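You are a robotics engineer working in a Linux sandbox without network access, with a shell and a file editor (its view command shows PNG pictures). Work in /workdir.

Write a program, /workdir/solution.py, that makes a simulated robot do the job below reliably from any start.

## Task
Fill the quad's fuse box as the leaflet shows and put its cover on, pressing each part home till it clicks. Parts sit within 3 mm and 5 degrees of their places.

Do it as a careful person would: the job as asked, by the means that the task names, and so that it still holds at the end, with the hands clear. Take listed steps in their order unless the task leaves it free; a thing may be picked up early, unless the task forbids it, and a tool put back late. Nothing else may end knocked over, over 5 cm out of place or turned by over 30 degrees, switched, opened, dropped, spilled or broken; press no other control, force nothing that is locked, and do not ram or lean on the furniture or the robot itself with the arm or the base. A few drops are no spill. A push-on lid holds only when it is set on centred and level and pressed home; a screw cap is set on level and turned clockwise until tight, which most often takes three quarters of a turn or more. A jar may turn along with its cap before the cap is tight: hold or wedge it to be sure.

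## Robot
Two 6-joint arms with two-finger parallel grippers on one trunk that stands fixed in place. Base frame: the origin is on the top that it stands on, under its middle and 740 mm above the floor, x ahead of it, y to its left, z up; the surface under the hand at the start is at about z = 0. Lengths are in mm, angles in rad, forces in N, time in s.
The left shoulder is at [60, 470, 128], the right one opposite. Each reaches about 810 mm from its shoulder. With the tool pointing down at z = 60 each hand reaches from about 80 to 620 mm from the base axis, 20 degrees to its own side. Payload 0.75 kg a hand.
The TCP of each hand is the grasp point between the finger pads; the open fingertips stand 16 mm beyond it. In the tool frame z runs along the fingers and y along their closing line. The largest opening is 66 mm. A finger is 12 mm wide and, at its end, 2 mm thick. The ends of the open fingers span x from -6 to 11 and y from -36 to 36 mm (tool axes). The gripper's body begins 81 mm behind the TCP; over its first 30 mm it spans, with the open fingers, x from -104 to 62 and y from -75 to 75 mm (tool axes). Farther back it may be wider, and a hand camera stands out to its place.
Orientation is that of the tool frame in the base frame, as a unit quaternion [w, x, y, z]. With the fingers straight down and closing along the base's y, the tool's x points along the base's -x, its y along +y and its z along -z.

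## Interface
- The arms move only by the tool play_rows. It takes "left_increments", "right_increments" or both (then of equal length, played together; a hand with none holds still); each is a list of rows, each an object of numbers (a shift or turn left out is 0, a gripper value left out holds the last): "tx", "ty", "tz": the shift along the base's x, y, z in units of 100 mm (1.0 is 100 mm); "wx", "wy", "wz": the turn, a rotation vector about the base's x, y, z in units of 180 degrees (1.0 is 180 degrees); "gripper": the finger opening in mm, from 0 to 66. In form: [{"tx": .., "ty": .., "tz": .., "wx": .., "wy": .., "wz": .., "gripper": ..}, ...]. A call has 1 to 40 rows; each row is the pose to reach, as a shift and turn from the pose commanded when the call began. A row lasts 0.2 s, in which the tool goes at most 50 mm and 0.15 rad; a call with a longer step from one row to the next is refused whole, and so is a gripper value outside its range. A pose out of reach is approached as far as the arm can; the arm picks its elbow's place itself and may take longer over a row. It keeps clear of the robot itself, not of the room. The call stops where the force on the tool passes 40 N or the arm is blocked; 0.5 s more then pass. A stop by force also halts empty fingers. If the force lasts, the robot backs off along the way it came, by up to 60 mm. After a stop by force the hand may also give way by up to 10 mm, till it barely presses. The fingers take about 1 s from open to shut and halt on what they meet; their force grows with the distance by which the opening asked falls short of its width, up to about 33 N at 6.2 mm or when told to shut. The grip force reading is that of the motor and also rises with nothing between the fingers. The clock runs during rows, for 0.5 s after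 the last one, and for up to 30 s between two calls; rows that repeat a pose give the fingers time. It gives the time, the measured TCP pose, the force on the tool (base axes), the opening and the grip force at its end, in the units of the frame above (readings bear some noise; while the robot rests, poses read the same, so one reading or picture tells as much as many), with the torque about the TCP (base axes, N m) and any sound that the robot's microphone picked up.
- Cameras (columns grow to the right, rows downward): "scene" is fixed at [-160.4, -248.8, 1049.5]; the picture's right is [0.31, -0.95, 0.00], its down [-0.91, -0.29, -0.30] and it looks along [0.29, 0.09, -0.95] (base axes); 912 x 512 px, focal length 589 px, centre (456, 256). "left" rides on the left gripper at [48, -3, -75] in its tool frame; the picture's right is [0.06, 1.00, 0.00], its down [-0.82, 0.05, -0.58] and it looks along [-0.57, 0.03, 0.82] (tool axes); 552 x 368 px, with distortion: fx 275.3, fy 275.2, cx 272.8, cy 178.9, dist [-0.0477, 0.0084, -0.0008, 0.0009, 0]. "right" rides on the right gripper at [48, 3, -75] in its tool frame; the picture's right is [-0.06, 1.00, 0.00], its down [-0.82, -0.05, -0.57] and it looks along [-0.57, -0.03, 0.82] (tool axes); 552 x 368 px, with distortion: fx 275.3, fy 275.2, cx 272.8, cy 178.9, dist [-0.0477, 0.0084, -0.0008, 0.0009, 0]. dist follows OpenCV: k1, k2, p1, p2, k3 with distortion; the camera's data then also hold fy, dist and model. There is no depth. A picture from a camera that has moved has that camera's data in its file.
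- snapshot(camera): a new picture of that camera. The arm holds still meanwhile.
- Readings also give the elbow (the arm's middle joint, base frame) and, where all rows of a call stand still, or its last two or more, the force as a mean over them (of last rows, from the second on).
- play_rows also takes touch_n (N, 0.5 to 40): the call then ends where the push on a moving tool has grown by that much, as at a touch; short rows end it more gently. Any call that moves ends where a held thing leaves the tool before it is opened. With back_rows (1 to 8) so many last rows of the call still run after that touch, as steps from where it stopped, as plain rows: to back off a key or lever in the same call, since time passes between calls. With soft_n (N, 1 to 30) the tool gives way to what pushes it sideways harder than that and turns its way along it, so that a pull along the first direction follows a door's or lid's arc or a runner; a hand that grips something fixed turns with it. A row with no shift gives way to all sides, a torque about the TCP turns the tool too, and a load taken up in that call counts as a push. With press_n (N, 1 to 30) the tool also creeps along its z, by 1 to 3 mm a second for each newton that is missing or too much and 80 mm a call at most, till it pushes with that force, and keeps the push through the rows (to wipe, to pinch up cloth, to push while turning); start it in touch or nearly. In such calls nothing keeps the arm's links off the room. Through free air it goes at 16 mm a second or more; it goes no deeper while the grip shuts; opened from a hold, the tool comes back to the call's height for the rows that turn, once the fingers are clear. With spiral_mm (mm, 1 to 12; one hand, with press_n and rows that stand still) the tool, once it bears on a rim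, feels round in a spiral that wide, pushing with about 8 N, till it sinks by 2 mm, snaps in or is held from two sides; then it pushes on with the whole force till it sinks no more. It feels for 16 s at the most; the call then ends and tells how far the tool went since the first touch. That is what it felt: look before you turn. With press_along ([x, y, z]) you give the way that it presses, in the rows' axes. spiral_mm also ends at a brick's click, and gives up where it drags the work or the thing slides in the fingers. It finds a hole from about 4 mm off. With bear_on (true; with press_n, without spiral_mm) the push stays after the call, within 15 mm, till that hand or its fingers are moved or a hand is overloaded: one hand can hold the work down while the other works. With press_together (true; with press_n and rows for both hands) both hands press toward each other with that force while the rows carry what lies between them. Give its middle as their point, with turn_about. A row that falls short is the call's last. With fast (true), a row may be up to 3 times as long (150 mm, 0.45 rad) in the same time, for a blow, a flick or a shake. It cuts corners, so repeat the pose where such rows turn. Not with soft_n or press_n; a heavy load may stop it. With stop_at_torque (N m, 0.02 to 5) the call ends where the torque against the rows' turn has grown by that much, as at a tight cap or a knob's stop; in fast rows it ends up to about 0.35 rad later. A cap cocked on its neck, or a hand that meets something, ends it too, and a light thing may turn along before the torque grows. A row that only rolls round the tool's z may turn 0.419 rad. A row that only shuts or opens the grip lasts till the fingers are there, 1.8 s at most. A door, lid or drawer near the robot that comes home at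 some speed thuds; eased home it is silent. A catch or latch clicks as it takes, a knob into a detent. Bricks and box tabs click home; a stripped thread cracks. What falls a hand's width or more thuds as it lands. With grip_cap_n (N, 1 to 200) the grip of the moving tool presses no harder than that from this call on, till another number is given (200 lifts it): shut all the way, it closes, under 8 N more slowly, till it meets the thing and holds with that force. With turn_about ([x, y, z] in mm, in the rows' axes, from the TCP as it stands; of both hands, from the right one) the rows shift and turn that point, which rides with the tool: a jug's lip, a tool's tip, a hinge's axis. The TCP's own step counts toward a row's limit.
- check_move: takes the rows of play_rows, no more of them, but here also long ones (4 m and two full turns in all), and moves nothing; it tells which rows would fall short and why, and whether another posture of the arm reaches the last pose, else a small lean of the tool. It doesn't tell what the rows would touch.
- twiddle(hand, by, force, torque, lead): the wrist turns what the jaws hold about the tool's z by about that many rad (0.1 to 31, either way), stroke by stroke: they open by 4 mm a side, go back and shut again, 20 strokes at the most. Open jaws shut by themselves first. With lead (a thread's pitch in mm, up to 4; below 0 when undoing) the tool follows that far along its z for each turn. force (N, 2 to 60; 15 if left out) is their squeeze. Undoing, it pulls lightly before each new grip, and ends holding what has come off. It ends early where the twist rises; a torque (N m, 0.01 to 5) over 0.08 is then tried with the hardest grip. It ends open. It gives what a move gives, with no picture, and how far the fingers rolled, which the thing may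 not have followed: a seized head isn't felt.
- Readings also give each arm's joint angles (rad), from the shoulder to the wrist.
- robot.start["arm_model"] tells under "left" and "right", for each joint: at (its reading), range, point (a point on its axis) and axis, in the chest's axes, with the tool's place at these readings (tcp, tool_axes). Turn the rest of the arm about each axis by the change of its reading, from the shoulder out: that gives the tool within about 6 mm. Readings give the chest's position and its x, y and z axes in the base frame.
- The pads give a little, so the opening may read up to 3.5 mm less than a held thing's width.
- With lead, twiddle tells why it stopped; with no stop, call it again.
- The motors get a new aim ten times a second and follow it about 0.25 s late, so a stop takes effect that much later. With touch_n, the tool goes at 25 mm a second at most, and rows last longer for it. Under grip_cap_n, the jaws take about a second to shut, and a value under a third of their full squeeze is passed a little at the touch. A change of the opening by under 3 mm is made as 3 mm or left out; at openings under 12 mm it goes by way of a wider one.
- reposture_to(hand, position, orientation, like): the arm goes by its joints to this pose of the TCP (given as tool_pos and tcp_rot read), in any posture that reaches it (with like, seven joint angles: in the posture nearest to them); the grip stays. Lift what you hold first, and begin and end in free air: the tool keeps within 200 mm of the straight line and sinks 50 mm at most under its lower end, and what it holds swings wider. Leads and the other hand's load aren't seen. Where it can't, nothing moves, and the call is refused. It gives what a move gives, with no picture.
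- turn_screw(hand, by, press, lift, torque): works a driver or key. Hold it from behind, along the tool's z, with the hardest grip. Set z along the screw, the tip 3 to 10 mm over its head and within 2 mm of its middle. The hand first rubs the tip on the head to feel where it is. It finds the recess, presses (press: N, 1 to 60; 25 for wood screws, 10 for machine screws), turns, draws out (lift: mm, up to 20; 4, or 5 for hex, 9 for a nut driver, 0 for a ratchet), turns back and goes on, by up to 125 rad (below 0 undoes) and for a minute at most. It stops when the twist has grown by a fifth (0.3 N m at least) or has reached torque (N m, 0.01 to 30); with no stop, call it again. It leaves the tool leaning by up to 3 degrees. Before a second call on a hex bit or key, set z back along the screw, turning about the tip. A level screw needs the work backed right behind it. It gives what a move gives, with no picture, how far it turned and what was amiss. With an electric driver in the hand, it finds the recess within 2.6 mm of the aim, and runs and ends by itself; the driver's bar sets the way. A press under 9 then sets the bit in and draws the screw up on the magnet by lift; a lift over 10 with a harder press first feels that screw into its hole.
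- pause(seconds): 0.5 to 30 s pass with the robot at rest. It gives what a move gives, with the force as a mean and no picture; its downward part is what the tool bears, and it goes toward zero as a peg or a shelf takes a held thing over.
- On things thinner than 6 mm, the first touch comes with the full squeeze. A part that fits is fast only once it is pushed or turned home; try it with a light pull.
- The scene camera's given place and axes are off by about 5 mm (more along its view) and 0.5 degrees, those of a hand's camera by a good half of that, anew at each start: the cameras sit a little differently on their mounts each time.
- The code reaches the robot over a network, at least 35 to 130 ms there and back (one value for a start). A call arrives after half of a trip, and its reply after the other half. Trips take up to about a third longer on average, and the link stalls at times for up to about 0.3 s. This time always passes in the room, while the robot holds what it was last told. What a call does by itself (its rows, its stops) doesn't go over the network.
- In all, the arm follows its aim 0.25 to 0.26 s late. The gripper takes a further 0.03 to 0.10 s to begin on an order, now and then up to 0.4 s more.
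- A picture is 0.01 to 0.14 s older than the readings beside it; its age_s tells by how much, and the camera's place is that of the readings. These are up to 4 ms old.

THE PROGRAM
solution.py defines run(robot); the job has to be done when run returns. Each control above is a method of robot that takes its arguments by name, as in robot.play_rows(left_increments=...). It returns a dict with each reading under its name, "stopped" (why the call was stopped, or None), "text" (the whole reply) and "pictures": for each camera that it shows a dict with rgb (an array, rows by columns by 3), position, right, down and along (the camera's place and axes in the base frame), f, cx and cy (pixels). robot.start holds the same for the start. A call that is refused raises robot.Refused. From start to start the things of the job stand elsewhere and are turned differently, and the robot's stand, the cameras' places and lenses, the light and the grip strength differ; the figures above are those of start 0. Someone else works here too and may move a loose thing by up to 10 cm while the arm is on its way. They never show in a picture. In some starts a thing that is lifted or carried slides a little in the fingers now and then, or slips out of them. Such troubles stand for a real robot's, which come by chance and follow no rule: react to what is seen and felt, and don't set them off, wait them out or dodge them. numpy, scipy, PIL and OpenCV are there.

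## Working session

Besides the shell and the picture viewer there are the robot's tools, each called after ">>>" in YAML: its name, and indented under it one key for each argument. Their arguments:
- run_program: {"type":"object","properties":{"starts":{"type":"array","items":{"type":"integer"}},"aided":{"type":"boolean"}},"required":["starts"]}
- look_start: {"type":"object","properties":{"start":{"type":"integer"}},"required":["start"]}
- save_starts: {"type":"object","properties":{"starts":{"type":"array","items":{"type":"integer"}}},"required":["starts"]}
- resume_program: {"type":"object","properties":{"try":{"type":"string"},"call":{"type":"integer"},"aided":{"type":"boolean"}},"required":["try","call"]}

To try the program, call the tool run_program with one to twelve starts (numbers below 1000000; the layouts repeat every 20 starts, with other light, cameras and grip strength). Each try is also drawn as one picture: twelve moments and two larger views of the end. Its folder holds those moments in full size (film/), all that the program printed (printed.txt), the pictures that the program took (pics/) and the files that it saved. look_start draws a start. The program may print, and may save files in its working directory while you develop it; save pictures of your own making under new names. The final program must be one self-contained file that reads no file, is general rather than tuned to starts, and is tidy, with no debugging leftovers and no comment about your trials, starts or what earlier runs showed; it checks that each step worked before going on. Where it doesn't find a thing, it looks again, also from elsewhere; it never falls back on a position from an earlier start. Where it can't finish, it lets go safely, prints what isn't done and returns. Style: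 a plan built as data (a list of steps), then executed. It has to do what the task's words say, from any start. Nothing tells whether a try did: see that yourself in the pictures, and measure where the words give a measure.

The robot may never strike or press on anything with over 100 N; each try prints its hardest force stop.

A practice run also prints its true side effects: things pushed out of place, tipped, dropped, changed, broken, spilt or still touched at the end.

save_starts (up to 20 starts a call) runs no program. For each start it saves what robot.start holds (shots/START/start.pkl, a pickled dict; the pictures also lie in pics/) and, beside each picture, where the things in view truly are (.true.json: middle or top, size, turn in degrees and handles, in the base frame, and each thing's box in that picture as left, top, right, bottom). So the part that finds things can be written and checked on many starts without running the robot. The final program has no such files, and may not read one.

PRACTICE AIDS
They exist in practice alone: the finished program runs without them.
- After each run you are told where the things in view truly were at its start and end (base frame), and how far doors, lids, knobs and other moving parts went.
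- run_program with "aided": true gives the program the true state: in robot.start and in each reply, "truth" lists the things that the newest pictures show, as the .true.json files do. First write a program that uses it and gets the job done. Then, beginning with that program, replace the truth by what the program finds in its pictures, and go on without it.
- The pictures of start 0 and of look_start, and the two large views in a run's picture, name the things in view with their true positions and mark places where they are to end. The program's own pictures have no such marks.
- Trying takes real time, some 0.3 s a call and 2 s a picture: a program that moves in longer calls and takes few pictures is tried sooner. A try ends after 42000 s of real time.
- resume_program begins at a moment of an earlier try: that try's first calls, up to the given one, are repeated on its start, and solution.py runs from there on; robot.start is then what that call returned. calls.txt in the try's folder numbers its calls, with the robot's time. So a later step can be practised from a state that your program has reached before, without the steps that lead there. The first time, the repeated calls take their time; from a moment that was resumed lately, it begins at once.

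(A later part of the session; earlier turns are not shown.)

```bash
cd /workdir && wc -l src/*.py && cat src/e_things.py
```

```text
  168 src/a_core.py
  317 src/b_edges.py
  300 src/c_shapes.py
  190 src/d_arm.py
  179 src/e_things.py
  623 src/f_job.py
 1777 total


# ---------------------------------------------------------------- the things on the bench

# How far a pose may be off, in mm and rad.
LOOSE, NEAR = (18, 18, 12, 0.06, 0.06, 0.08), (4, 4, 4, 0.03, 0.03, 0.03)
AGAIN, CLOSE = (2.5, 2.5, 2.5, 0.012, 0.012, 0.012), (1, 1, 1, 0.006, 0.006, 0.006)


class Thing:
    """Something that stands on the bench, the parts that it bears, and its pose as each hand saw it."""

    turns, steepest = range(-90, 90, 10), 10

    def __init__(self, name, blocks, height, parts=()):
        self.name, self.blocks, self.height, self.parts = name, blocks, height, dict(parts)
        self.guess, self.poses = None, {}

    def shape(self, parts=None):
        return self.blocks + [b for y, body in (parts or self.parts).items() for b in moved(body, y=y)]

    def pose(self, hand):
        return self.poses.get(hand.side, self.guess)

    def appraise(self, view, pose):
        """Improves a rough pose in a picture from afar, and scores it."""
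        return match(view, pose, self.shape(), (6, 6, 6, 0.04, 0.04, 0.08), (5, 2.5))

    def confirm(self, view, pose):
        """Checks, in a picture from near by, what the fit leaves open."""

    def doubt(self):
        """Expects less of the thing's looks, after it wasn't recognised."""

    def search(self, view, prior, spread):
        """Rough poses to start a fit from; rows of like parts can mislead a wide search, so it has several."""
        return [match(view, prior @ shift(y=y), self.shape(), spread)[0] for y in ((0, -35, 35) if spread is LOOSE else (0,))]

    def fit(self, view, pose, prior, spread):
        """The exact pose in a picture from near by, and its merit, which is above zero for a true fit."""
        pose, share = track(view, pose, prior, spread, self.shape())
        return pose, self.merit(share, fitness(view, pose, self.shape()))

    @staticmethod
    def merit(share, like):
        return share + like if share > 0.58 and like > 0.55 else -1.0


class Box(Thing):
    turns = range(-180, 180, 12)

    def search(self, view, prior, spread):
        roughs = super().search(view, prior, spread)
        free = SLOT_RIMS[~hidden(inv(prior)[:3, 3], SLOT_RIMS + (0, 0, 0.1), self.shape())]
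        return roughs + [match_lines(view, rough, NEAR, free, YELLOWNESS) for rough in [prior] + roughs]

    def fit(self, view, pose, prior, spread):
        """Where free slots should show, they have to."""
        pose, share = track(view, pose, prior, spread, self.shape(), slots=True)
        merit, slots = self.merit(share, fitness(view, pose, self.shape())), slot_marks(view, pose, 2, self.shape())[3]
        found = ((slots > 0).sum() + 2) / (len(slots) + 4)
        return pose, merit + found if found > 0.3 else -1.0

    def veiled(self):
        """The box as it shows through the cover: only by the parts in it."""
        thing = Thing(self.name, [BOX[0]._replace(skip=PAINT)], self.height, self.parts)
        thing.guess, thing.poses = self.guess, self.poses
        return thing


class FuseRack(Thing):
    colours = None

    def appraise(self, view, pose):
        pose, score = super().appraise(view, pose)
        colours = None if self.colours else read_colours(view, pose)[0]
        if colours:
            score = max(score, fitness(view, pose, self.shape(self.fuses(colours))))
        return pose, score

    @staticmethod
    def fuses(colours):
        return {y: fuse(COLOURS[name]) for y, name in colours.items()}

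    def read(self, view, rough):
        """The merit of a rough pose for the full rack, the exact pose, and the fuses' colours.

        The picture has to reach past both ends, or the row could be counted from the wrong fuse.
        """
        colours, doubt = read_colours(view, rough)
        if colours is None or not view.inside(view.project(rough, [(0, -140, 21), (0, 140, 21)])).all():
            return -1.0, rough, None
        shape = self.shape(self.fuses(colours))
        pose, share = track(view, rough, rough, LOOSE, shape)
        return 2 * share + fitness(view, pose, shape) - doubt, pose, colours

    def place_of(self, part):
        return next(y for y, name in self.colours.items() if name == part.colour)


class RelayRack(Thing):
    def place_of(self, part):
        return max(self.parts or RELAY_PLACES)

    def confirm(self, view, pose):
        """The rack looks the same from both ends; the relay's stripe tells which way round it is."""
        if striped(view, pose @ shift(y=max(self.parts)) @ turn("z", 180), plain_at=[10.7]):
            self.guess, self.poses = self.guess @ turn("z", 180), {}
            self.parts = {-y: body for y, body in self.parts.items()}
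            raise Stuck("it stands the other way round")

    def doubt(self):
        """A relay that slips may fall back onto its place, so anything may show there."""
        self.blocks = RELAY_RACK + [block(18, (y - 20, y + 20), (0, 36), None, PAINT)
                                    for y in RELAY_PLACES if y not in self.parts]


class Stray(Thing):
    """A dropped relay, and the picture in which it was found."""

    steepest = 25

    def __init__(self, hand, view, rest, pose):
        super().__init__("dropped relay", rest.blocks, rest.height)
        self.rest, self.view, self.wood = rest, view.without(shade(view, pose, solid(rest.blocks), 3)), bench_tones(view)
        self.guess = self.poses[hand.side] = view.pose @ pose

    def search(self, view, prior, spread):
        return [match(view.against(self.wood), prior, self.blocks, spread, (4, 2, 1.2))[0]]

    def fit(self, view, pose, prior, spread):
        return fit_stray(view.against(self.wood), pose, prior, spread, self.rest)

    def holds(self):
        """The four ways to take it from above: the pads' frame on it, its width there, and how cramped they are."""
        low, high = bounds(solid(self.blocks))
        for degrees in QUARTERS:
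            hold, width = shift(*(low + high)[:2] / 2, 14) @ turn("z", degrees), (high - low)[degrees % 180 // 90]
            beside_it = grid_of((8, 2), (10, 4), (0, 1)) + (width / 2 + 11, 0, -14 - self.height)
            room = bareness(self.view, place(self.guess @ hold, np.r_[beside_it, beside_it * (-1, 1, 1)]))
            yield hold, width, np.mean(room < 0)


class Cover(Thing):
    def place_of(self, part):
        return 0

    def appraise(self, view, pose):
        """Much on the bench is as grey as the cover, so its red rim and its top's edges have to show too."""
        pose, score = super().appraise(view, pose)
        if score < 0.45:
            return pose, score
        scores = []
        for y in (0, -30, 30):
            rough = match_lines(view, pose @ shift(y=y), (5, 15, 8, 0.04, 0.03, 0.06), RIM[0], REDNESS)
            fine = track_cover(view, rough, rough, (4, 8, 8, 0.04, 0.04, 0.04))[0]
            rim, crown = edge_marks(view, fine, RIM, 2, 0.6, "red"), edge_marks(view, fine, CROWN, 2, 1.8)
            lines = [closeness(marks, misfits(view, fine, marks) / 1.5) for marks in (rim, rim, crown)]
            shown = min(1, np.sqrt(len(rim[0]) / 100))
            scores.append((fine, 0.06 + shown * np.mean(lines + [fitness(view, fine, self.shape())])))
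        return max(scores, key=lambda one: one[1])

    def search(self, view, prior, spread):
        roughs = super().search(view, prior, spread) if spread is LOOSE else [prior]
        return [pose for rough in roughs for pose in match_rim(view, rough, (4, 8, 6, 0.07, 0.02, 0.03))]

    def fit(self, view, pose, prior, spread):
        pose, share = track_cover(view, pose, prior, spread)
        return pose, share if share > 0.7 else -1.0


# prongs: how far a part goes into its seat; entry: how far in it surely has found the way; pad: the height on it at which the fingers hold it;
# opening: how wide they come down over it, from hover; lean: the tool's best lean for seeing it;
# extras: what shows of it once it is lifted.
Kind = namedtuple("Kind", "source prongs entry width pad opening hover lean extras")
FUSE_KIND = Kind("fuses", prongs=12.7, entry=4, width=29, pad=13, opening=44, hover=60, lean=0, extras=BLADES)
RELAY_KIND = Kind("relays", prongs=11, entry=4, width=27.5, pad=12, opening=42, hover=60, lean=14, extras=[])
COVER_KIND = Kind("cover", prongs=LEDGE, entry=7, width=50, pad=31, opening=66, hover=90, lean=0, extras=[])
Part = namedtuple("Part", "name kind colour body seat")
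```

```bash
cd /workdir && cat src/f_job.py | head -420
```

```text
# ---------------------------------------------------------------- the work

# Lookouts over the bench for either hand: how far ahead, how far to its own side, and the lean.
LOOKOUTS = ((220, 250, 15), (220, 50, 0), (300, 450, 15), (380, 250, 15), (380, 50, 0))
# Where to feel for the slots when a part lands beside them, in mm from the first aim.
PROBES = ((0, 0), (0, 1), (0, -1), (1.3, -0.5), (1.3, 0.6), (-1.3, 0.6), (-1.3, -0.5), (0, -1.9), (0, 1.9))
LEANS = (0, 5, 10, 15, 20, 25, 30, 35)
# The leans at which a dropped relay is taken and set down, to roll it by a quarter turn.
ROLL = (-38, 52)
# Points in and round the gripper and the wrist, in the tool's frame.
HULL = grid_of((120, 30), (90, 30), (80, 40))
HULL = np.r_[HULL[np.abs(HULL[:, :2]).sum(1) < 160] + (-20, 0, -160), grid_of((40, 20), (60, 20), (0, 1))]
HULL = np.r_[HULL, HULL[::3] * (1.4, 1.4, 1)]
MAST = 70


class Job:
    def __init__(self, robot):
        self.robot = robot
        self.hands = [Hand(robot, "left"), Hand(robot, "right")]
        self.box = Box("fuse box", BOX, BOX_HEIGHT)
        self.sources = {
            "fuses": FuseRack("fuse rack", FUSE_RACK, RACK_HEIGHT, {y: fuse(None) for y in FUSE_PLACES}),
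            "relays": RelayRack("relay rack", RELAY_RACK, RACK_HEIGHT, {y: RELAY for y in RELAY_PLACES}),
            "cover": Cover("cover", COVER + bench(40, 102, 0), 0)}
        self.views, self.overview, self.leans, self.redone = {}, [], [], set()
        self.hand = self.grasp = self.held = self.back = self.dropped = None
        self.nudge, self.faults, self.dice = np.zeros(2), 0, np.random.default_rng(0)

    # ------------------------------------------------------------ getting about

    @staticmethod
    def lookout(hand, ahead, aside, lean):
        return (shift(ahead, aside * hand.outward, 330) @ turn("x", lean * hand.outward)
                @ turn("z", -90 * hand.outward) @ DOWN)

    def clear(self, but=None):
        """Takes the hands up and out to their own sides."""
        for hand in self.hands:
            rest = self.lookout(hand, 250, 400, 0)
            if hand is not but and np.linalg.norm((hand.pose - rest)[:3, 3]) > 40:
                hand.move(rest)

    def travel(self, goal, grip=None):
        self.clear(self.hand)
        self.hand.move(shift(z=15) @ goal, grip)
        self.hand.move(goal)

    def withdraw(self):
        """Takes the working hand straight up out of whatever it is at."""
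        hand = self.hand
        if hand is not None and hand.pose[2, 3] < 200:
            hand.touching = True
            hand.move(shift(z=12) @ hand.pose, pace=8)
            hand.touching = False
            hand.move(shift(z=45) @ hand.pose, pace=15)

    # ------------------------------------------------------------ finding things

    def view_from(self, hand, lookout):
        if (hand, lookout) not in self.views:
            self.clear(hand)
            if hand is None:
                view = View(self.robot.snapshot(camera="scene")["pictures"]["scene"])
            else:
                hand.move(self.lookout(hand, *lookout), 66)
                view = hand.look()
                view = view.without(hand.fingers(view))
            self.views[hand, lookout] = view
        return self.views[hand, lookout]

    def survey(self, thing):
        """Looks from one place after another till the pictures agree on where the thing stands."""
        others = [other for other in (self.box, *self.sources.values()) if other is not thing and other.guess is not None]
        stations = [(hand, lookout) for lookout in LOOKOUTS for hand in self.hands]
        if thing.guess is not None:
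            self.views.clear()
            stations.sort(key=lambda one: np.linalg.norm(
                place(self.lookout(one[0], *one[1]), (-100, 0, 330)) - thing.guess[:3, 3]))
        hits = []
        for number, station in enumerate([(None, None)] + stations):
            view = self.view_from(*station)
            for other in others:
                pose, score = match(view, inv(view.pose) @ other.guess, other.shape(), LOOSE, (8, 4))
                if score > 0.55:
                    view = view.without(shade(view, pose, solid(other.shape()), 1))
            for pose in sweep(view, thing.shape(), thing.height, thing.turns):
                pose, score = thing.appraise(view, pose)
                pose = upright(view.pose @ pose, thing.height)
                if score > 0.55 and all(np.linalg.norm((pose - other.guess)[:2, 3]) > 40 for other in others):
                    hits.append((score - 0.55, number, pose))
            self.note("survey", thing, station, hits, number)
            thing.guess, thing.poses = self.agreed(hits, thing.guess), {}
            if any(thing.guess is hit[2] for hit in hits):
                return
        raise Stuck(f"the {thing.name} is nowhere to be seen")

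    @staticmethod
    def agreed(hits, otherwise):
        """The sighting that the pictures bear out well, and clearly better than any other."""
        def near(one, other):
            return np.linalg.norm((one[2] - other[2])[:2, 3]) < 50

        def evidence(hit, among):
            return sum({one[1]: one[0] for one in sorted(among, key=lambda one: one[0]) if near(hit, one)}.values())

        if not hits:
            return otherwise
        best = max(hits, key=lambda hit: evidence(hit, hits) + hit[0] / 10)
        rest = [hit for hit in hits if not near(hit, best)]
        rival = max((evidence(hit, rest) for hit in rest), default=0)
        return best[2] if evidence(best, hits) > max(0.24, rival + 0.12) else otherwise

    def see(self, thing, spread, view=None):
        """Updates the thing's pose from a picture of the working hand's camera."""
        hand = self.hand
        view = view or hand.look()
        view = view.without(hand.fingers(view))
        prior = inv(view.pose) @ thing.pose(hand)
        for wide in ([spread, LOOSE] if hand.side in thing.poses else [LOOSE]):
            starts = [prior] + thing.search(view, prior, wide if wide is LOOSE else NEAR)
            fits = [thing.fit(view, start, prior, wide) for start in starts]
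            pose, merit = max(fits, key=lambda fit: fit[1] - min(0.25, 0.01 * np.sum((untwist(inv(prior) @ fit[0]) / wide) ** 2)))
            self.note("see", thing, view, pose, merit, wide, prior)
            if merit > 0 and tilt(view.pose @ pose) < thing.steepest:
                thing.poses[hand.side] = view.pose @ pose
                return view
        raise Lost(thing)

    def read_rack(self):
        """Looks along the fuse rack from its end to tell the fuses by their colours."""
        rack = self.sources["fuses"]
        self.hand = min(self.hands, key=lambda hand: np.linalg.norm(hand.shoulder - rack.guess[:3, 3]))
        facing = np.sign(place(inv(rack.guess), self.hand.shoulder)[1])
        for back in (130, 185, 75):
            over = rack.guess @ shift(y=back * facing, z=160)
            poses = (over @ self.tool_over(facing, lean) for lean in (-15, 0, 15, 30))
            self.travel(next(filter(self.hand.reaches, poses), self.hand.pose), 66)
            view = self.hand.look()
            view = view.without(self.hand.fingers(view))
            priors = [inv(view.pose) @ rack.guess @ shift(y=y) for y in range(-90, 91, 20)]
            reads = [rack.read(view, match(view, prior, rack.shape(), LOOSE)[0]) for prior in priors]
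            merit, pose, colours = max(reads, key=lambda one: one[0])
            self.note("colours", colours, round(merit, 2), untwist(inv(rack.guess) @ view.pose @ pose)[:3].round(), np.round([r[0] for r in reads], 2))
            if merit > 2.2:
                rack.colours, rack.parts, rack.poses[self.hand.side] = colours, rack.fuses(colours), view.pose @ pose
                rack.guess = upright(view.pose @ pose, rack.height)
                return
        raise Lost(rack)

    # ------------------------------------------------------------ picking a part up

    def tool_over(self, facing, lean):
        """The tool's pose with the pads on a frame's origin, closing along its x, looking against facing."""
        return turn("x", -lean * facing) @ turn("z", -90 * facing) @ DOWN @ shift(z=7) @ inv(self.hand.tips)

    @staticmethod
    def backed(distance):
        """The tool's step back from a thing that keeps the thing in the camera's view."""
        return shift(x=0.2 * distance, z=-distance)

    def choose_grasp(self, part, source, y):
        """Picks the hand, and its pose in the part's frame, with the best lean that leaves some reach to spare.

        Leans that have just failed come last. Returns how far from its middle the part has to be
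        held, which only the cover allows.
        """
        home = self.sources[part.kind.source].guess
        hands = sorted(self.hands, key=lambda hand: np.linalg.norm(hand.shoulder - place(home, (0, y, 0))))
        leans = sorted(LEANS, key=lambda lean: abs(lean - part.kind.lean))
        choices = [(spare, lean, 0) for spare in (22, 8) for lean in leans] + [(8, -5, 0), (8, -10, 0)]
        if part.kind is COVER_KIND:
            choices += [(14, -10, 30), (14, -10, 45), (8, -10, 60), (4, -20, 65)]
        else:
            choices += [(8, -15, 0), (6, -20, 0), (2, -25, 0)]
        choices.sort(key=lambda choice: choice[1] in self.leans[-2:] or choice[2] > 0)
        for hand, (spare, lean, along) in itertools.product(hands, choices):
            self.clear(hand)
            origin, seat = source.pose(hand) @ shift(y=y), self.box.pose(hand) @ part.seat
            facing = np.sign(place(inv(seat), hand.shoulder)[1])
            self.hand = hand
            self.grasp = shift(y=-facing * along, z=part.kind.pad) @ self.tool_over(facing, lean)
            if hand.reaches(origin @ self.grasp @ self.backed(part.kind.hover), origin @ self.grasp,
                            seat @ shift(z=40) @ self.grasp, seat @ self.grasp @ self.backed(75), spare=spare):
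                self.leans += [lean] * (not along)
                return -facing * along
        raise Stuck("it is out of reach")

    def pick(self, source, grasp, kind):
        """Comes down over a thing, looking again and again, and shuts the fingers on it."""
        hand = self.hand

        def over(height):
            return source.pose(hand) @ grasp @ self.backed(height)

        def look_down(height, leeway):
            view = self.see(source, NEAR)
            if np.linalg.norm((over(height) - hand.pose)[:2, 3]) > leeway:
                source.guess = upright(source.pose(hand), source.height)
                raise Stuck(f"the {source.name} has been moved")
            return view

        self.travel(over(kind.hover), kind.opening)
        view = look_down(kind.hover, 50)
        source.confirm(view, inv(view.pose) @ source.pose(hand))
        hand.settle(over(kind.hover), 5, 3)
        for height, leeway in ((35, 15), (12, 8)):
            hand.settle(over(height), 1 + height / 20, 3)
            look_down(height, leeway)
        hand.settle(over(0), 0.8)
        hand.grip(0)
        if not -4.5 < hand.opening - kind.width < 1.5:
            hand.grip(kind.opening)
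            raise Stuck("the fingers didn't close on it")
        hand.least_opening = kind.width - 6

    def take(self, part):
        kind, source = part.kind, self.sources[part.kind.source]
        if kind is FUSE_KIND and not source.colours:
            self.read_rack()
        y = home = source.place_of(part)
        if kind is RELAY_KIND and not source.parts:
            source, y = self.stand_up(), 0
        along = self.choose_grasp(part, source, y)
        hand, self.views = self.hand, {}
        if not along:
            self.travel(self.box.pose(hand) @ part.seat @ self.grasp @ self.backed(75), 66)
            self.see(self.box, NEAR)
        self.pick(source, shift(y=y) @ self.grasp, kind)
        self.held, self.nudge = inv(self.grasp), np.zeros(2)
        self.back = part._replace(seat=shift(y=home + 1.2 * along))
        source.parts.pop(y, None)
        start, up = hand.pose, source.pose(hand)[:3, 2]
        for height in (8, 18, 62):
            hand.move(shift(*(height * up)) @ start, pace=15)
        self.feel(part, hand.look())
        self.note("lifted", hand, part)

    def awkward(self):
        """Whether the fingertips hold the part too low, or too far from its middle, to press it home."""
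        _, along, above = (inv(self.held) @ self.hand.tips)[:3, 3]
        return above < 1.5 or abs(along) > 15

    def feel(self, part, view, low=False):
        """Updates where the part sits in the hand. Low in its seat little of it shows, so it counts for less."""
        hand, prior = self.hand, self.hand.mount @ self.held
        if part.kind is COVER_KIND:
            pose, merit = find_held_cover(view, prior)
        else:
            if hand.side in self.box.poses:
                nearer = {y: body for y, body in self.box.parts.items() if (y - part.seat[1, 3]) * self.grasp[1, 0] > 0}
                blocks = [b for y, body in nearer.items() for b in moved(body, y=y)]
                view = view.without(shade(view, inv(view.pose) @ self.box.pose(hand), blocks, 3))
            extras = [] if low else part.kind.extras
            pose, merit = find_held(view, prior, hand.seen_tips, part.body, extras)
            if merit < 0.5:
                pose, merit = find_held(view, pose, hand.seen_tips, part.body, extras)
        corners = grid_of((14, 14), (4, 4), (12, 12)) + (0, 0, 12)
        still = np.abs(view.project(pose, corners) - view.project(prior, corners)).max() < 1
        self.note("feel", part, view, pose, merit, hand, still)
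        if merit < (0.7 if part.kind is COVER_KIND else 0.5):
            raise Stuck("it doesn't show clearly in the fingers")
        share = 0.35 if still else 1
        if low:
            share = min(share, np.radians(4) / (abs(untwist(inv(prior) @ pose)[3]) + 1e-6))
        self.held = inv(hand.mount) @ blend(prior, pose, share)
        if self.awkward():
            raise Stuck("it isn't held as it has to be")

    # ------------------------------------------------------------ putting a part in

    def seat(self, part):
        return (self.sources[part.kind.source] if part is self.back else self.box).pose(self.hand) @ part.seat

    def offset(self, part):
        """Where the held part's lowest point is from its seat: across, along and above."""
        pose = inv(self.seat(part)) @ self.hand.pose @ self.held
        tip = place(pose, (0, 0, 0 if part.kind is COVER_KIND else -part.kind.prongs))
        return tip[:2], pose[2, 3]

    def over_seat(self, part, height, aim=(0, 0)):
        return self.seat(part) @ shift(*aim, height) @ inv(self.held)

    def aim(self, part):
        """Brings the part down to just over its seat, looking at both on the way."""
        hand, kind = self.hand, part.kind
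        slant = (inv(self.held)[1, 2] - np.clip(inv(self.held)[1, 2], -0.17, 0.17)) * (kind is not COVER_KIND)
        for height, back, spread in ((52, 90, AGAIN), (33, 65, AGAIN), (14, 0, CLOSE), (5, 0, CLOSE)):
            hover = self.over_seat(part, kind.prongs + height, self.nudge - (0, back * slant))
            if height > 40:
                self.travel(hover)
            hand.settle(hover, 0.5 + height / 12, 2.2 + height / 10, 4)
            view = hand.look()
            if kind is COVER_KIND:
                if height > 40:
                    self.feel(part, view)
                elif abs(self.tipped(view)) > 1.5:
                    raise Stuck("it moved in the fingers")
                self.see(self.box.veiled(), spread, through_cover(view, hand.mount @ self.held))
            else:
                self.feel(part, view)
                self.see(self.box, spread, view.without(shade(view, hand.mount @ self.held, part.body + kind.extras)))
            self.note("hover", hand, part)

    def tipped(self, view):
        """By how many degrees the cover has tipped in the fingers, going by its top's edges alone."""
        prior = self.hand.mount @ self.held
        starts = [prior @ shift(z=COVER_KIND.pad) @ turn("x", degrees) @ shift(z=-COVER_KIND.pad) for degrees in (0, -3, 3)]
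        pose, share = max((track_cover(view, start, prior, (0.1, 0.3, 0.4, 0.05, 0.002, 0.002), False) for start in starts),
                          key=lambda fit: round(fit[1], 1))
        change = untwist(inv(prior) @ pose)
        self.note("shifted", view, pose, share, change)
        if share < 0.45 or abs(change[2]) > 1.5:
            raise Stuck("it moved in the fingers")
        return np.degrees(change[3])

    def sink(self, part, aim, step, stalled):
        """One step down toward the seat; tells whether the part followed."""
        height, down = self.offset(part)[1], -self.seat(part)[:3, 2]
        self.hand.follow([self.over_seat(part, height - step, aim)] * 3, push=down * 2.5 * stalled)
        self.note("sink", self.hand, part, aim)
        return height - self.offset(part)[1] > min(0.4, 0.5 * max(step, 0.4))

    def eased(self, part, aim):
        """Gives up an aim that the seat pushes back against."""
        force = (self.hand.force @ self.seat(part)[:3, :3])[:2]
        excess = force - np.clip(force, -TOUCH, TOUCH)
        return np.where(excess == 0, aim, self.offset(part)[0] + np.clip(0.1 * excess, -0.8, 0.8))

    def enter(self, part):
        """Lowers the part into the mouth of its seat, feeling about for it where it lands beside it."""
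        hand, probes, aim, followed, patience = self.hand, iter(PROBES + self.nudge), self.nudge, True, 0
        for _ in range(60):
            offset, height = self.offset(part)
            if height < part.kind.prongs - part.kind.entry:
                return (aim + offset) / 2
            aim = self.eased(part, aim)
            miss = np.linalg.norm((offset - aim) / (1.4, 1))
            if hand.force[2] > TOUCH and not followed:
                patience -= 1
                if patience < 0 or miss < 0.45:
                    aim, patience = np.array(next(probes, (np.nan, 0))), 2
                if np.isnan(aim[0]):
                    break
                followed = self.sink(part, aim, -0.3 * (hand.force[2] > TOUCH + 3), False)
            else:
                step = 1.5 if miss < 0.7 and hand.force[2] < TOUCH else 0.6
                followed = self.sink(part, aim, step, not followed and hand.force[2] < TOUCH)
        raise Stuck("it doesn't find its way in")

    def push_home(self, part, aim, hardest):
        """Pushes on till there is a click, yielding a little to the seat but not so far as to tip the part."""
        hand, followed = self.hand, True
        for _ in range(45):
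            offset, height = self.offset(part)
            jammed = hand.force[2] > hardest or np.linalg.norm(hand.force[:2]) > SIDEWAYS or hand.reply["stopped"]
            if hand.clicked or jammed or height < -4:
                break
            if height > part.kind.prongs - 2:
                raise Stuck("it came out of its seat again")
            aim = self.eased(part, aim)
            given = np.clip((offset - aim) / 2, (-1, -0.2), (1, 0.2))
            followed = self.sink(part, aim + given, 2 if followed and hand.force[2] < 5 else 1, not followed)

    def confirm_entry(self, part):
        """Looks whether the part went in itself, rather than giving way in the fingers."""
        view = self.hand.look()
        if part.kind is COVER_KIND:
            degrees = self.tipped(view)
            if self.offset(part)[1] + 87 * abs(np.radians(degrees)) > LEDGE - 2:
                self.nudge = np.clip(self.nudge + (0, 0.9 * np.sign(degrees)), -2, 2)
                raise Stuck("it caught on the box's edge")
        else:
            self.feel(part, view, low=True)
            if self.offset(part)[1] > part.kind.prongs - 2:
                raise Stuck("it caught beside its slots")

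    @contextlib.contextmanager
    def in_touch(self):
        """Lets the hand bear on things, and takes its push off again afterwards."""
        hand = self.hand
        lag, hand.clicked, hand.touching = hand.lag, False, True
        try:
            yield
        finally:
            hand.relax(lag)
            hand.touching = False

    def insert(self, part):
        with self.in_touch():
            slack = self.enter(part) - self.offset(part)[0]
            self.confirm_entry(part)
            self.push_home(part, self.offset(part)[0] + slack, HARDEST)
        self.note("relaxed", self.hand, part)
        if not self.hand.clicked:
            raise Stuck("it doesn't click")
        if part.kind is not COVER_KIND and part.name not in self.redone and self.crookedness(part) > 3.3:
            self.redone.add(part.name)
            with contextlib.suppress(Slipped):  # If the fingers slide off, it stays where it clicked.
                self.withdraw()
                raise Stuck("it sat crooked")

    def crookedness(self, part):
        """The clicked part's angle to its seat, in degrees."""
        with contextlib.suppress(Stuck):
            self.feel(part, self.hand.look(), low=True)
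        self.note("clicked", self.hand, part)
        return tilt(inv(self.seat(part)) @ self.hand.pose @ self.held)

    def release(self, part):
        self.hand.grip(part.kind.opening)
        self.held = None
        self.withdraw()

    def fit(self, part):
        if self.held is None:
            self.take(part)
        self.aim(part)
```

```bash
cd /workdir && sed -n 420,630p src/f_job.py
```

```text
        self.aim(part)
        self.insert(part)
        self.release(part)
        if part.kind is not COVER_KIND:
            self.box.parts[part.seat[1, 3]] = seated(part.body)

    # ------------------------------------------------------------ fetching a dropped relay

    def squared(self, point, degrees=0):
        """A frame on the bench under the point, with its y toward the working hand's shoulder or turned from there."""
        x, y = self.hand.shoulder[:2] - point[:2]
        return shift(*point[:2]) @ turn("z", np.degrees(np.arctan2(-x, y)) + degrees)

    def wrist_turn(self, pose):
        return heading(inv(self.squared(pose[:3, 3])) @ pose)

    def crowding(self, poses):
        """For each pose of the tool, the share of the room round the gripper that no picture shows to be free."""
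        poses = np.array(poses)
        points = HULL @ poses[:, :3, :3].transpose(0, 2, 1) + poses[:, None, :3, 3]
        free = np.any([bareness(view, points) > 0 for view in self.overview], 0)
        return 1 - (free & (np.linalg.norm(points[..., :2], axis=-1) > MAST)).mean(1)

    def find_spot(self, lean):
        """A frame on the bench over which the hand has room to stand upright and to lean that far."""
        tools = [shift(z=14) @ self.tool_over(1, degrees) for degrees in (lean, 0)]
        spots = [self.squared(point, degrees) for point in BENCH[::7] for degrees in (-25, 0, 25)
                 if 230 < np.linalg.norm((point - self.hand.shoulder)[:2]) < 560]
        spots = [spot for spot in spots if 200 < np.linalg.norm(place(spot @ tools[0], (0, 0, -200)) - self.hand.shoulder) < 565]
        crowds = sum(self.crowding([spot @ tool for spot in spots]) for tool in tools)
        tools.append(shift(z=14) @ self.tool_over(1, lean - 6))
        for index in np.argsort(crowds)[:60]:
            if self.hand.reaches(*(shift(z=z) @ spots[index] @ tool for tool in tools for z in (0, 80)), spare=15):
                self.note("colours", "spot", lean, spots[index][:2, 3].round(), round(heading(spots[index])), crowds[index].round(3), len(spots))
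                return spots[index]
        raise Stuck("there is no room to turn the dropped relay over")

    def strays_from(self, over, leans):
        """Looks down from over a frame for what may be a dropped relay; the ones in the box don't count."""
        hand = self.hand
        goal = next(filter(hand.reaches, (over @ self.tool_over(1, lean) for lean in leans)), None)
        if goal is None:
            return []
        self.travel(goal, 66)
        view = hand.look()
        view = view.without(hand.fingers(view))
        strays = [Stray(hand, view, rest, pose) for _, rest, pose in find_strays(view)]
        seats = place(self.box.pose(hand), [(0, y, 0) for y in self.box.parts])
        self.note("strays", view, strays)
        return [stray for stray in strays if np.linalg.norm((seats - stray.guess[:3, 3])[:, :2], axis=1).min() > 26]

    def hunt(self):
        """Looks for the dropped relay from high up, and at each likely thing again from near by."""
        rack, box = self.sources["relays"].guess[:3, 3], place(self.box.guess, (0, RELAY_WAYS[1], 0))
        middle = (rack + box) / 2
        stations = ((rack, 0, 0), (box, 0, 0), (middle, 0, 0), (middle, 0, 95), (rack, 0, 95), (rack, 70, 0), (rack, -70, 0))
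        overs = (self.squared(point, degrees) @ shift(y=back, z=200) for point, degrees, back in stations)
        afar = (stray.guess for over in overs for stray in self.strays_from(over, (-15, 0, -25))[:3])
        for guess in itertools.chain([] if self.dropped is None else [self.dropped], afar):
            for stray in self.strays_from(self.squared(guess[:3, 3]) @ shift(y=20, z=110), (0, -15, 15, -30)):
                if np.linalg.norm((stray.guess - guess)[:2, 3]) < 60:
                    self.dropped = stray.guess
                    return stray
        raise Stuck("a relay was dropped and is nowhere to be seen")

    def set_down(self, goal):
        """Carries the dropped relay to this pose of the tool, and lets it go once it bears on the bench."""
        hand, stalled = self.hand, False
        halfway = np.maximum((hand.pose + goal)[:3, 3] / 2, (150, -np.inf, 0))
        hand.move(shift(z=110 - hand.pose[2, 3]) @ hand.pose, pace=15)
        hand.move(self.squared(halfway) @ shift(z=130) @ self.tool_over(1, 0))
        hand.move(shift(z=80) @ goal)
        hand.settle(shift(z=22) @ goal, 3, 3)
        with self.in_touch():
            while not (stalled and hand.force[2] > TOUCH) and hand.pose[2, 3] > goal[2, 3] - 25:
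                height = hand.pose[2, 3]
                hand.follow([shift(z=height - 2 - goal[2, 3]) @ goal] * 3, push=(0, 0, -2.5 * stalled))
                stalled = height - hand.pose[2, 3] < 0.5
                self.note("colours", "down", (hand.pose - goal)[:3, 3].round(1), hand.force.round())
        hand.grip(56)
        hand.move(hand.pose @ self.backed(70), pace=15)

    def carry(self, stray, grasp, width, goal):
        self.pick(stray, grasp, RELAY_KIND._replace(width=width, opening=width + 14))
        start, self.dropped = self.hand.pose, goal
        try:
            self.set_down(goal)
        finally:
            if self.hand.least_opening:
                self.set_down(start)

    def transfer(self, stray, wanted):
        """Takes the dropped relay from above to the wanted pose, or as near to its heading as the wrist turns."""
        options = []
        for (hold, width, cramped), lean in itertools.product(stray.holds(), (0, -15, 15, -28)):
            grasp, needed = hold @ self.tool_over(1, lean), self.wrist_turn(wanted @ hold)
            short = np.clip(needed, -100, 100) - needed
            poses = [stray.guess @ grasp, wanted @ turn("z", short) @ grasp]
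            cost = (8 * self.crowding(poses).sum() + 3 * cramped + abs(short) / 90 + abs(lean) / 50 + width / 25
                    + (self.wrist_turn(stray.guess @ hold) / 125) ** 6)
            options.append((cost + self.dice.exponential(0.3) * self.faults, grasp, width, poses))
        self.note("colours", "options", np.round([o[0] for o in options], 1))
        for _, grasp, width, poses in sorted(options, key=lambda option: option[0]):
            if all(self.hand.reaches(pose @ self.backed(60), pose, spare=6) for pose in poses):
                return self.carry(stray, grasp, width, poses[1])
        raise Stuck("the dropped relay is out of reach")

    def stand_up(self):
        """Moves the dropped relay about and rolls it over till it stands on its pins, turned like the box."""
        self.hand = hand = min(self.hands, key=lambda one: np.linalg.norm(one.shoulder - self.sources["relays"].guess[:3, 3]))
        if not self.overview:
            self.views.clear()
            self.overview = [self.view_from(None, None)] + [self.view_from(hand, lookout) for lookout in LOOKOUTS]
        pick_spot, put_spot = (self.find_spot(lean) for lean in ROLL)
        for _ in range(7):
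            stray = self.hunt()
            if stray.rest.standing:
                if abs(heading(inv(self.box.guess) @ stray.guess)) < 50:
                    return stray
                self.transfer(stray, shift(*put_spot[:2, 3], 11) @ turn("z", heading(self.box.guess)))
                continue
            turns = QUARTERS if stray.rest is ON_HEAD else (0,)
            degrees = min(turns, key=lambda at: abs(heading(inv(pick_spot) @ stray.guess @ turn("z", at))))
            off = inv(pick_spot) @ stray.guess @ turn("z", degrees)
            if np.linalg.norm(off[:2, 3]) > 25 or abs(heading(off)) > 20:
                self.transfer(stray, pick_spot)
            else:
                height = 14 if stray.rest is ON_HEAD else 23.5
                self.carry(stray, shift(z=14) @ turn("z", degrees) @ self.tool_over(1, ROLL[0]), RELAY_KIND.width,
                           put_spot @ shift(z=height) @ self.tool_over(1, ROLL[1]))
        raise Stuck("the dropped relay doesn't stay on its pins")

    # ------------------------------------------------------------ trying again

    def put_back(self):
        """Returns the held part to where it came from."""
        part, source = self.back, self.sources[self.back.kind.source]
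        self.withdraw()
        self.travel(self.over_seat(part, part.kind.prongs + 45))
        self.hand.settle(self.over_seat(part, part.kind.prongs + 5), 0.8)
        self.nudge = np.zeros(2)
        with self.in_touch():
            self.push_home(part, self.enter(part), BUMP)
        self.release(part)
        if part.kind is COVER_KIND:
            source.guess, source.poses = upright(self.seat(part), 0), {self.hand.side: self.seat(part)}
        else:
            source.parts[part.seat[1, 3]] = part.body

    def attempt(self, action, *arguments):
        """Does a step, starting it over after a fault; tells what is wrong if it can't be done."""
        trouble, self.leans = None, []
        for self.faults in range(8):
            try:
                if trouble:
                    self.recover(trouble, afresh=self.faults % 3 == 0)
                action(self, *arguments)
                return None
            except (Stuck, self.robot.Refused, ValueError, cv2.error) as fault:
                trouble = fault
                self.note("fault", fault)
        return trouble

    def recover(self, trouble, afresh):
        if isinstance(trouble, Slipped):
            self.held = None
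        self.withdraw()
        if self.held is not None and (afresh or self.awkward()):
            self.put_back()
        if isinstance(trouble, Lost) and self.held is None and not isinstance(trouble.thing, Stray):
            trouble.thing.doubt()
            self.survey(trouble.thing)

    def give_up(self):
        """Sets down whatever is held and takes the hands clear."""
        for action in (Job.withdraw, Job.put_back, Job.clear):
            with contextlib.suppress(Stuck, self.robot.Refused):
                if action is not Job.put_back or self.held is not None:
                    action(self)

    def find(self, name):
        self.survey(self.sources.get(name, self.box))


def plan():
    """The leaflet's steps, in its order."""
    fuses = [Part(name + " fuse", FUSE_KIND, name, fuse(COLOURS[name]), shift(y=FUSE_WAYS[name]))
             for name in ("yellow", "red", "green", "orange", "blue")]
    relays = [Part(name + " relay", RELAY_KIND, None, RELAY, shift(y=y)) for name, y in zip(("winch", "lamps"), RELAY_WAYS)]
    cover = Part("cover", COVER_KIND, None, COVER, shift(z=-LEDGE))
    return ([("find the " + name, Job.find, name) for name in ("box", "fuses", "relays")]
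            + [("fit the " + part.name, Job.fit, part) for part in fuses + relays]
            + [("find the cover", Job.find, "cover"), ("fit the cover", Job.fit, cover), ("take the hands clear", Job.clear)])


def run(robot):
    job, steps = Job(robot), plan()
    for number, (_, *step) in enumerate(steps):
        trouble = job.attempt(*step)
        if trouble:
            job.give_up()
            print(f"Stopped: {trouble}. Not done:", ", ".join(left[0] for left in steps[number:-1]))
            return
    print("The fuse box is filled and covered.")
```

```bash
cd /workdir && cat src/d_arm.py; cat s21.py; cat build.sh
```

```text
# ---------------------------------------------------------------- the arms

# Forces in N: a touch, more than the joints' friction can feign, and the most to put on a part.
TOUCH, BUMP, SIDEWAYS, HARDEST = 7.0, 12.0, 27.0, 35.0


class Stuck(Exception):
    """A step didn't work out."""


class Slipped(Stuck):
    """The part has left the fingers."""


class Lost(Stuck):
    """A thing isn't where it was thought to be."""

    def __init__(self, thing):
        super().__init__(f"the {thing.name} isn't where it was seen")
        self.thing = thing


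def between(start, goal):
    """The shift and the turn, in the base's axes, that lead from one pose to another."""
    return np.r_[goal[:3, 3] - start[:3, 3], Rotation.from_matrix(goal[:3, :3] @ start[:3, :3].T).as_rotvec()]


def advanced(pose, way):
    return frame(Rotation.from_rotvec(way[3:]).as_matrix() @ pose[:3, :3], pose[:3, 3] + way[:3])


def row_of(way):
    return dict(zip(("tx", "ty", "tz", "wx", "wy", "wz"), (way / np.repeat([100, np.pi], 3)).tolist()))


class Hand:
    """One arm, steered in joint space so that the friction's dead band can be allowed for.

    All poses are in the frame of the readings; `tips` is where the hand's camera sees the
    fingertips, in the tool's frame, so that fingers and things share the camera's errors.
    """

    GIVE = np.array([2.5, 2.5, 2.0, 3.0, 3.0, 3.0]) / 1e6  # rad for each N mm on a joint

    def __init__(self, robot, side):
        self.robot, self.side, start = robot, side, robot.start
        model = start["arm_model"][side]
        chest = frame(np.array(start["chest axes"]).T, start["chest position"])
        self.used = [i for i, axis in enumerate(model["axis"]) if np.linalg.norm(axis) > 0.5]
        axes = np.array(model["axis"])[self.used] @ chest[:3, :3].T
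        self.axes = axes / np.linalg.norm(axes, axis=1, keepdims=True)
        self.pivots = place(chest, np.array(model["point"])[self.used])
        self.zero = np.array(model["at"])[self.used]
        self.rest = chest @ frame(Rotation.from_matrix(np.array(model["tool_axes"]).T).as_matrix(), model["tcp"])
        self.shoulder = self.pivots[1]
        self.outward = np.sign(self.shoulder[1])
        self.take(start)
        self.command, self.slack = self.pose, np.zeros(6)
        view = View(start["pictures"][side])
        self.mount, self.looks = inv(view.pose) @ self.pose, 0
        self.seen_tips = find_fingers(view, self.mount @ TIP, self.opening)[0]
        self.least_opening, self.touching, self.clicked = 0.0, False, False

    @property
    def tips(self):
        return inv(self.mount) @ self.seen_tips

    def take(self, reply):
        self.reply = reply
        self.pose = reading_pose(reply, self.side)
        self.opening = reply[self.side + "_opening"]
        self.force = np.array(reply.get(self.side + "_mean force", reply[self.side + "_force"]), float)
        self.joints = self.solve(self.pose, np.array(reply[self.side + "_joint angles"])[self.used])

    def chain(self, joints):
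        """The tool's pose at these joint angles and its Jacobian."""
        pose, lines = np.eye(4), []
        turns = Rotation.from_rotvec(self.axes * (joints - self.zero)[:, None]).as_matrix()
        for axis, pivot, rot in zip(self.axes, self.pivots, turns):
            lines.append((pose[:3, :3] @ axis, place(pose, pivot)))
            pose = pose @ frame(rot, pivot - rot @ pivot)
        pose = pose @ self.rest
        axes, pivots = np.array(lines).transpose(1, 0, 2)
        return pose, np.c_[np.cross(axes, pose[:3, 3] - pivots), axes].T

    def solve(self, pose, joints):
        scale = np.repeat([1, 200], 3)
        for _ in range(30):
            now, jacobian = self.chain(joints)
            error, jacobian = between(now, pose) * scale, jacobian * scale[:, None]
            if np.abs(error).max() < 0.005:
                break
            step = np.linalg.solve(jacobian.T @ jacobian + 4 * np.eye(6), jacobian.T @ error)
            joints = joints + step / max(1, np.abs(step).max() / 0.3)
        return joints

    def reaches(self, *poses, spare=20):
        """Whether the arm reaches these poses, even if they lie that much nearer or farther."""
        rows = []
        for pose, extra in itertools.product(poses, (-spare, spare)):
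            away = pose[:2, 3] - self.shoulder[:2]
            rows.append(row_of(between(self.command, shift(*(extra * away / np.linalg.norm(away))) @ pose)))
        return "would fall short" not in self.robot.check_move(**{self.side + "_increments": rows})["text"]

    def band(self, joints):
        """How far friction keeps each joint behind its command."""
        wrist = place(self.chain(joints)[0], (0, 0, -150))
        reach = np.linalg.norm((wrist - self.shoulder)[:2])
        return np.array([2.6, 4 + 0.029 * reach, 6, 2, 2.5, 3.5]) / 1000

    def play(self, commands, grip=None, slack=None):
        """Plays commanded poses as rows; a stop is a fault unless a touch is expected."""
        path, lag = [], self.lag
        self.slack = self.slack if slack is None else slack
        for last, command in zip([self.command] + commands, commands):
            way = between(last, command)
            count = int(max(np.linalg.norm(way[:3]) / 48, np.linalg.norm(way[3:]) / 0.14)) + 1
            path += [advanced(last, way * part) for part in np.arange(1, count + 1) / count]
        while path:
            rows = [row_of(between(self.command, pose)) for pose in path[:40]]
            if grip is not None:
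                rows[0]["gripper"] = float(grip)
            self.take(self.robot.play_rows(**{self.side + "_increments": rows}))
            self.command, path, stopped = path[len(rows) - 1], path[40:], self.reply["stopped"]
            self.clicked |= any(sound in str(self.reply.get("heard")) for sound in ("snap", "click"))
            if stopped:
                self.command, self.slack, path = self.pose, np.zeros(6), []
            elif "out of reach" in self.reply["text"]:
                self.command, self.slack, path = advanced(self.pose, lag), np.zeros(6), []
            if self.opening < self.least_opening:
                self.least_opening = 0.0
                raise Slipped("it slipped out of the fingers")
            if stopped and not self.touching:
                raise Stuck(stopped)

    @property
    def lag(self):
        """How far the tool is behind its command, friction aside."""
        return between(self.chain(self.joints + self.slack)[0], self.command)

    def follow(self, poses, grip=None, push=(0, 0, 0)):
        """Takes the tool through these poses, each joint led by its dead band, adding a push in N."""
        joints, slack, commands = self.joints, self.slack, []
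        give = self.GIVE * (self.chain(joints)[1][:3].T @ push)
        for pose in poses:
            goal = self.solve(pose, joints)
            moving = ((goal - joints) * slack > 0) | (np.abs(goal - joints) > 0.0008)
            slack = np.where(moving, np.sign(goal - joints) * self.band(goal), slack)
            joints = np.where(moving, goal, joints)
            commands.append(advanced(self.chain(joints + slack + give)[0], self.lag))
        self.play(commands, grip, slack)

    def move(self, goal, grip=None, pace=35.0):
        """A straight move that eases in and out."""
        start, way = self.pose, between(self.pose, goal)
        count = min(30, int(np.ceil(1.5 * max(np.linalg.norm(way[:3]) / pace, np.linalg.norm(way[3:]) / 0.11))) + 1)
        parts = np.arange(1, count + 1) / count
        self.follow([advanced(start, way * part ** 2 * (3 - 2 * part)) for part in parts], grip)

    def settle(self, goal, within, below=1.5, tries=5):
        """Moves to the goal till the fingertips are that near to it, sideways and in height."""
        for _ in range(tries):
            self.move(goal, pace=15)
            if self.force[2] > BUMP:
                raise Stuck("the hand bumped into something")
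            miss = (self.pose @ self.tips - goal @ self.tips)[:3, 3]
            if np.linalg.norm(miss[:2]) < within and abs(miss[2]) < below:
                break
        if np.linalg.norm(miss) > 6 + within + below:
            raise Stuck("the hand doesn't get there")

    def relax(self, lag):
        """Stays in place and all but stops pushing; lag is what it was in free air."""
        self.play([shift(z=-2) @ advanced(self.pose, lag)] * 2, slack=np.zeros(6))

    def grip(self, opening):
        self.least_opening = 0.0
        self.play([self.command], opening)

    def look(self):
        """Takes a picture; the tool's place in the camera's frame is the mean over all of them."""
        view = View(self.robot.snapshot(camera=self.side)["pictures"][self.side])
        self.looks += 1
        self.mount = blend(self.mount, inv(view.pose) @ self.pose, 1 / self.looks)
        return view

    def fingers(self, view):
        return finger_mask(view, self.seen_tips, self.opening)
exec(open('data.py').read())
def cases(r,calls):
    N=pickle.load(open('runs/'+r+'/notes.pkl','rb')); vs={v.call+1:v for v in load(r)}
    for i,n in enumerate(N):
        if n[1]=='see' and n[2]=='fuse box' and (calls is None or n[0] in calls) and n[8] is not None and not n[7]:
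            f=[m for m in N[max(0,i-3):i] if m[1]=='feel' and m[0]==n[0]]
            if not f: continue
            f=f[0]; body=RELAY if 'relay' in f[2] else fuse(COLOURS[f[2].split()[0]])+BLADES
            v=vs[n[0]]; v=v.without(shade(v,f[7]@n[8],body))
            parts={y:seated(RELAY if y in RELAY_WAYS else fuse(COLOURS[[k for k,w in FUSE_WAYS.items() if w==y][0]])) for y in n[6]}
            yield n,f,v,Box('b',BOX,33,parts)
if __name__=='__main__':
  ims=[]
  for n,f,v,box in cases('032_start1042',(817,819,821,865)):
    prior=inv(v.pose)@n[4]; sp=AGAIN if n[0]==817 else CLOSE; seat=shift(y=-63)
    print(n[0])
    for s in [prior]+box.search(v,prior,NEAR)+[prior@shift(x=x) for x in (-3,-1.5,1.5,3)]:
        p,m=box.fit(v,s,prior,sp); sh=track(v,s,prior,sp,box.shape(),True)[1]
        print('  start',pd(inv(prior@seat)@s@seat).round(1),'fit',pd(inv(prior@seat)@p@seat).round(1),round(m,2),round(sh,2),round(fitness(v,p,box.shape()),2),'pen',round(0.01*np.sum((untwist(inv(prior)@p)/sp)**2),2))
cd /workdir; if [ "$1" = final ]; then cat src/[a-z]_*.py | grep -v 'self\.note(' > solution.py; else cat src/[a-z]_*.py dbg.py dev.py $1 > solution.py; fi; python -m py_compile solution.py
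```

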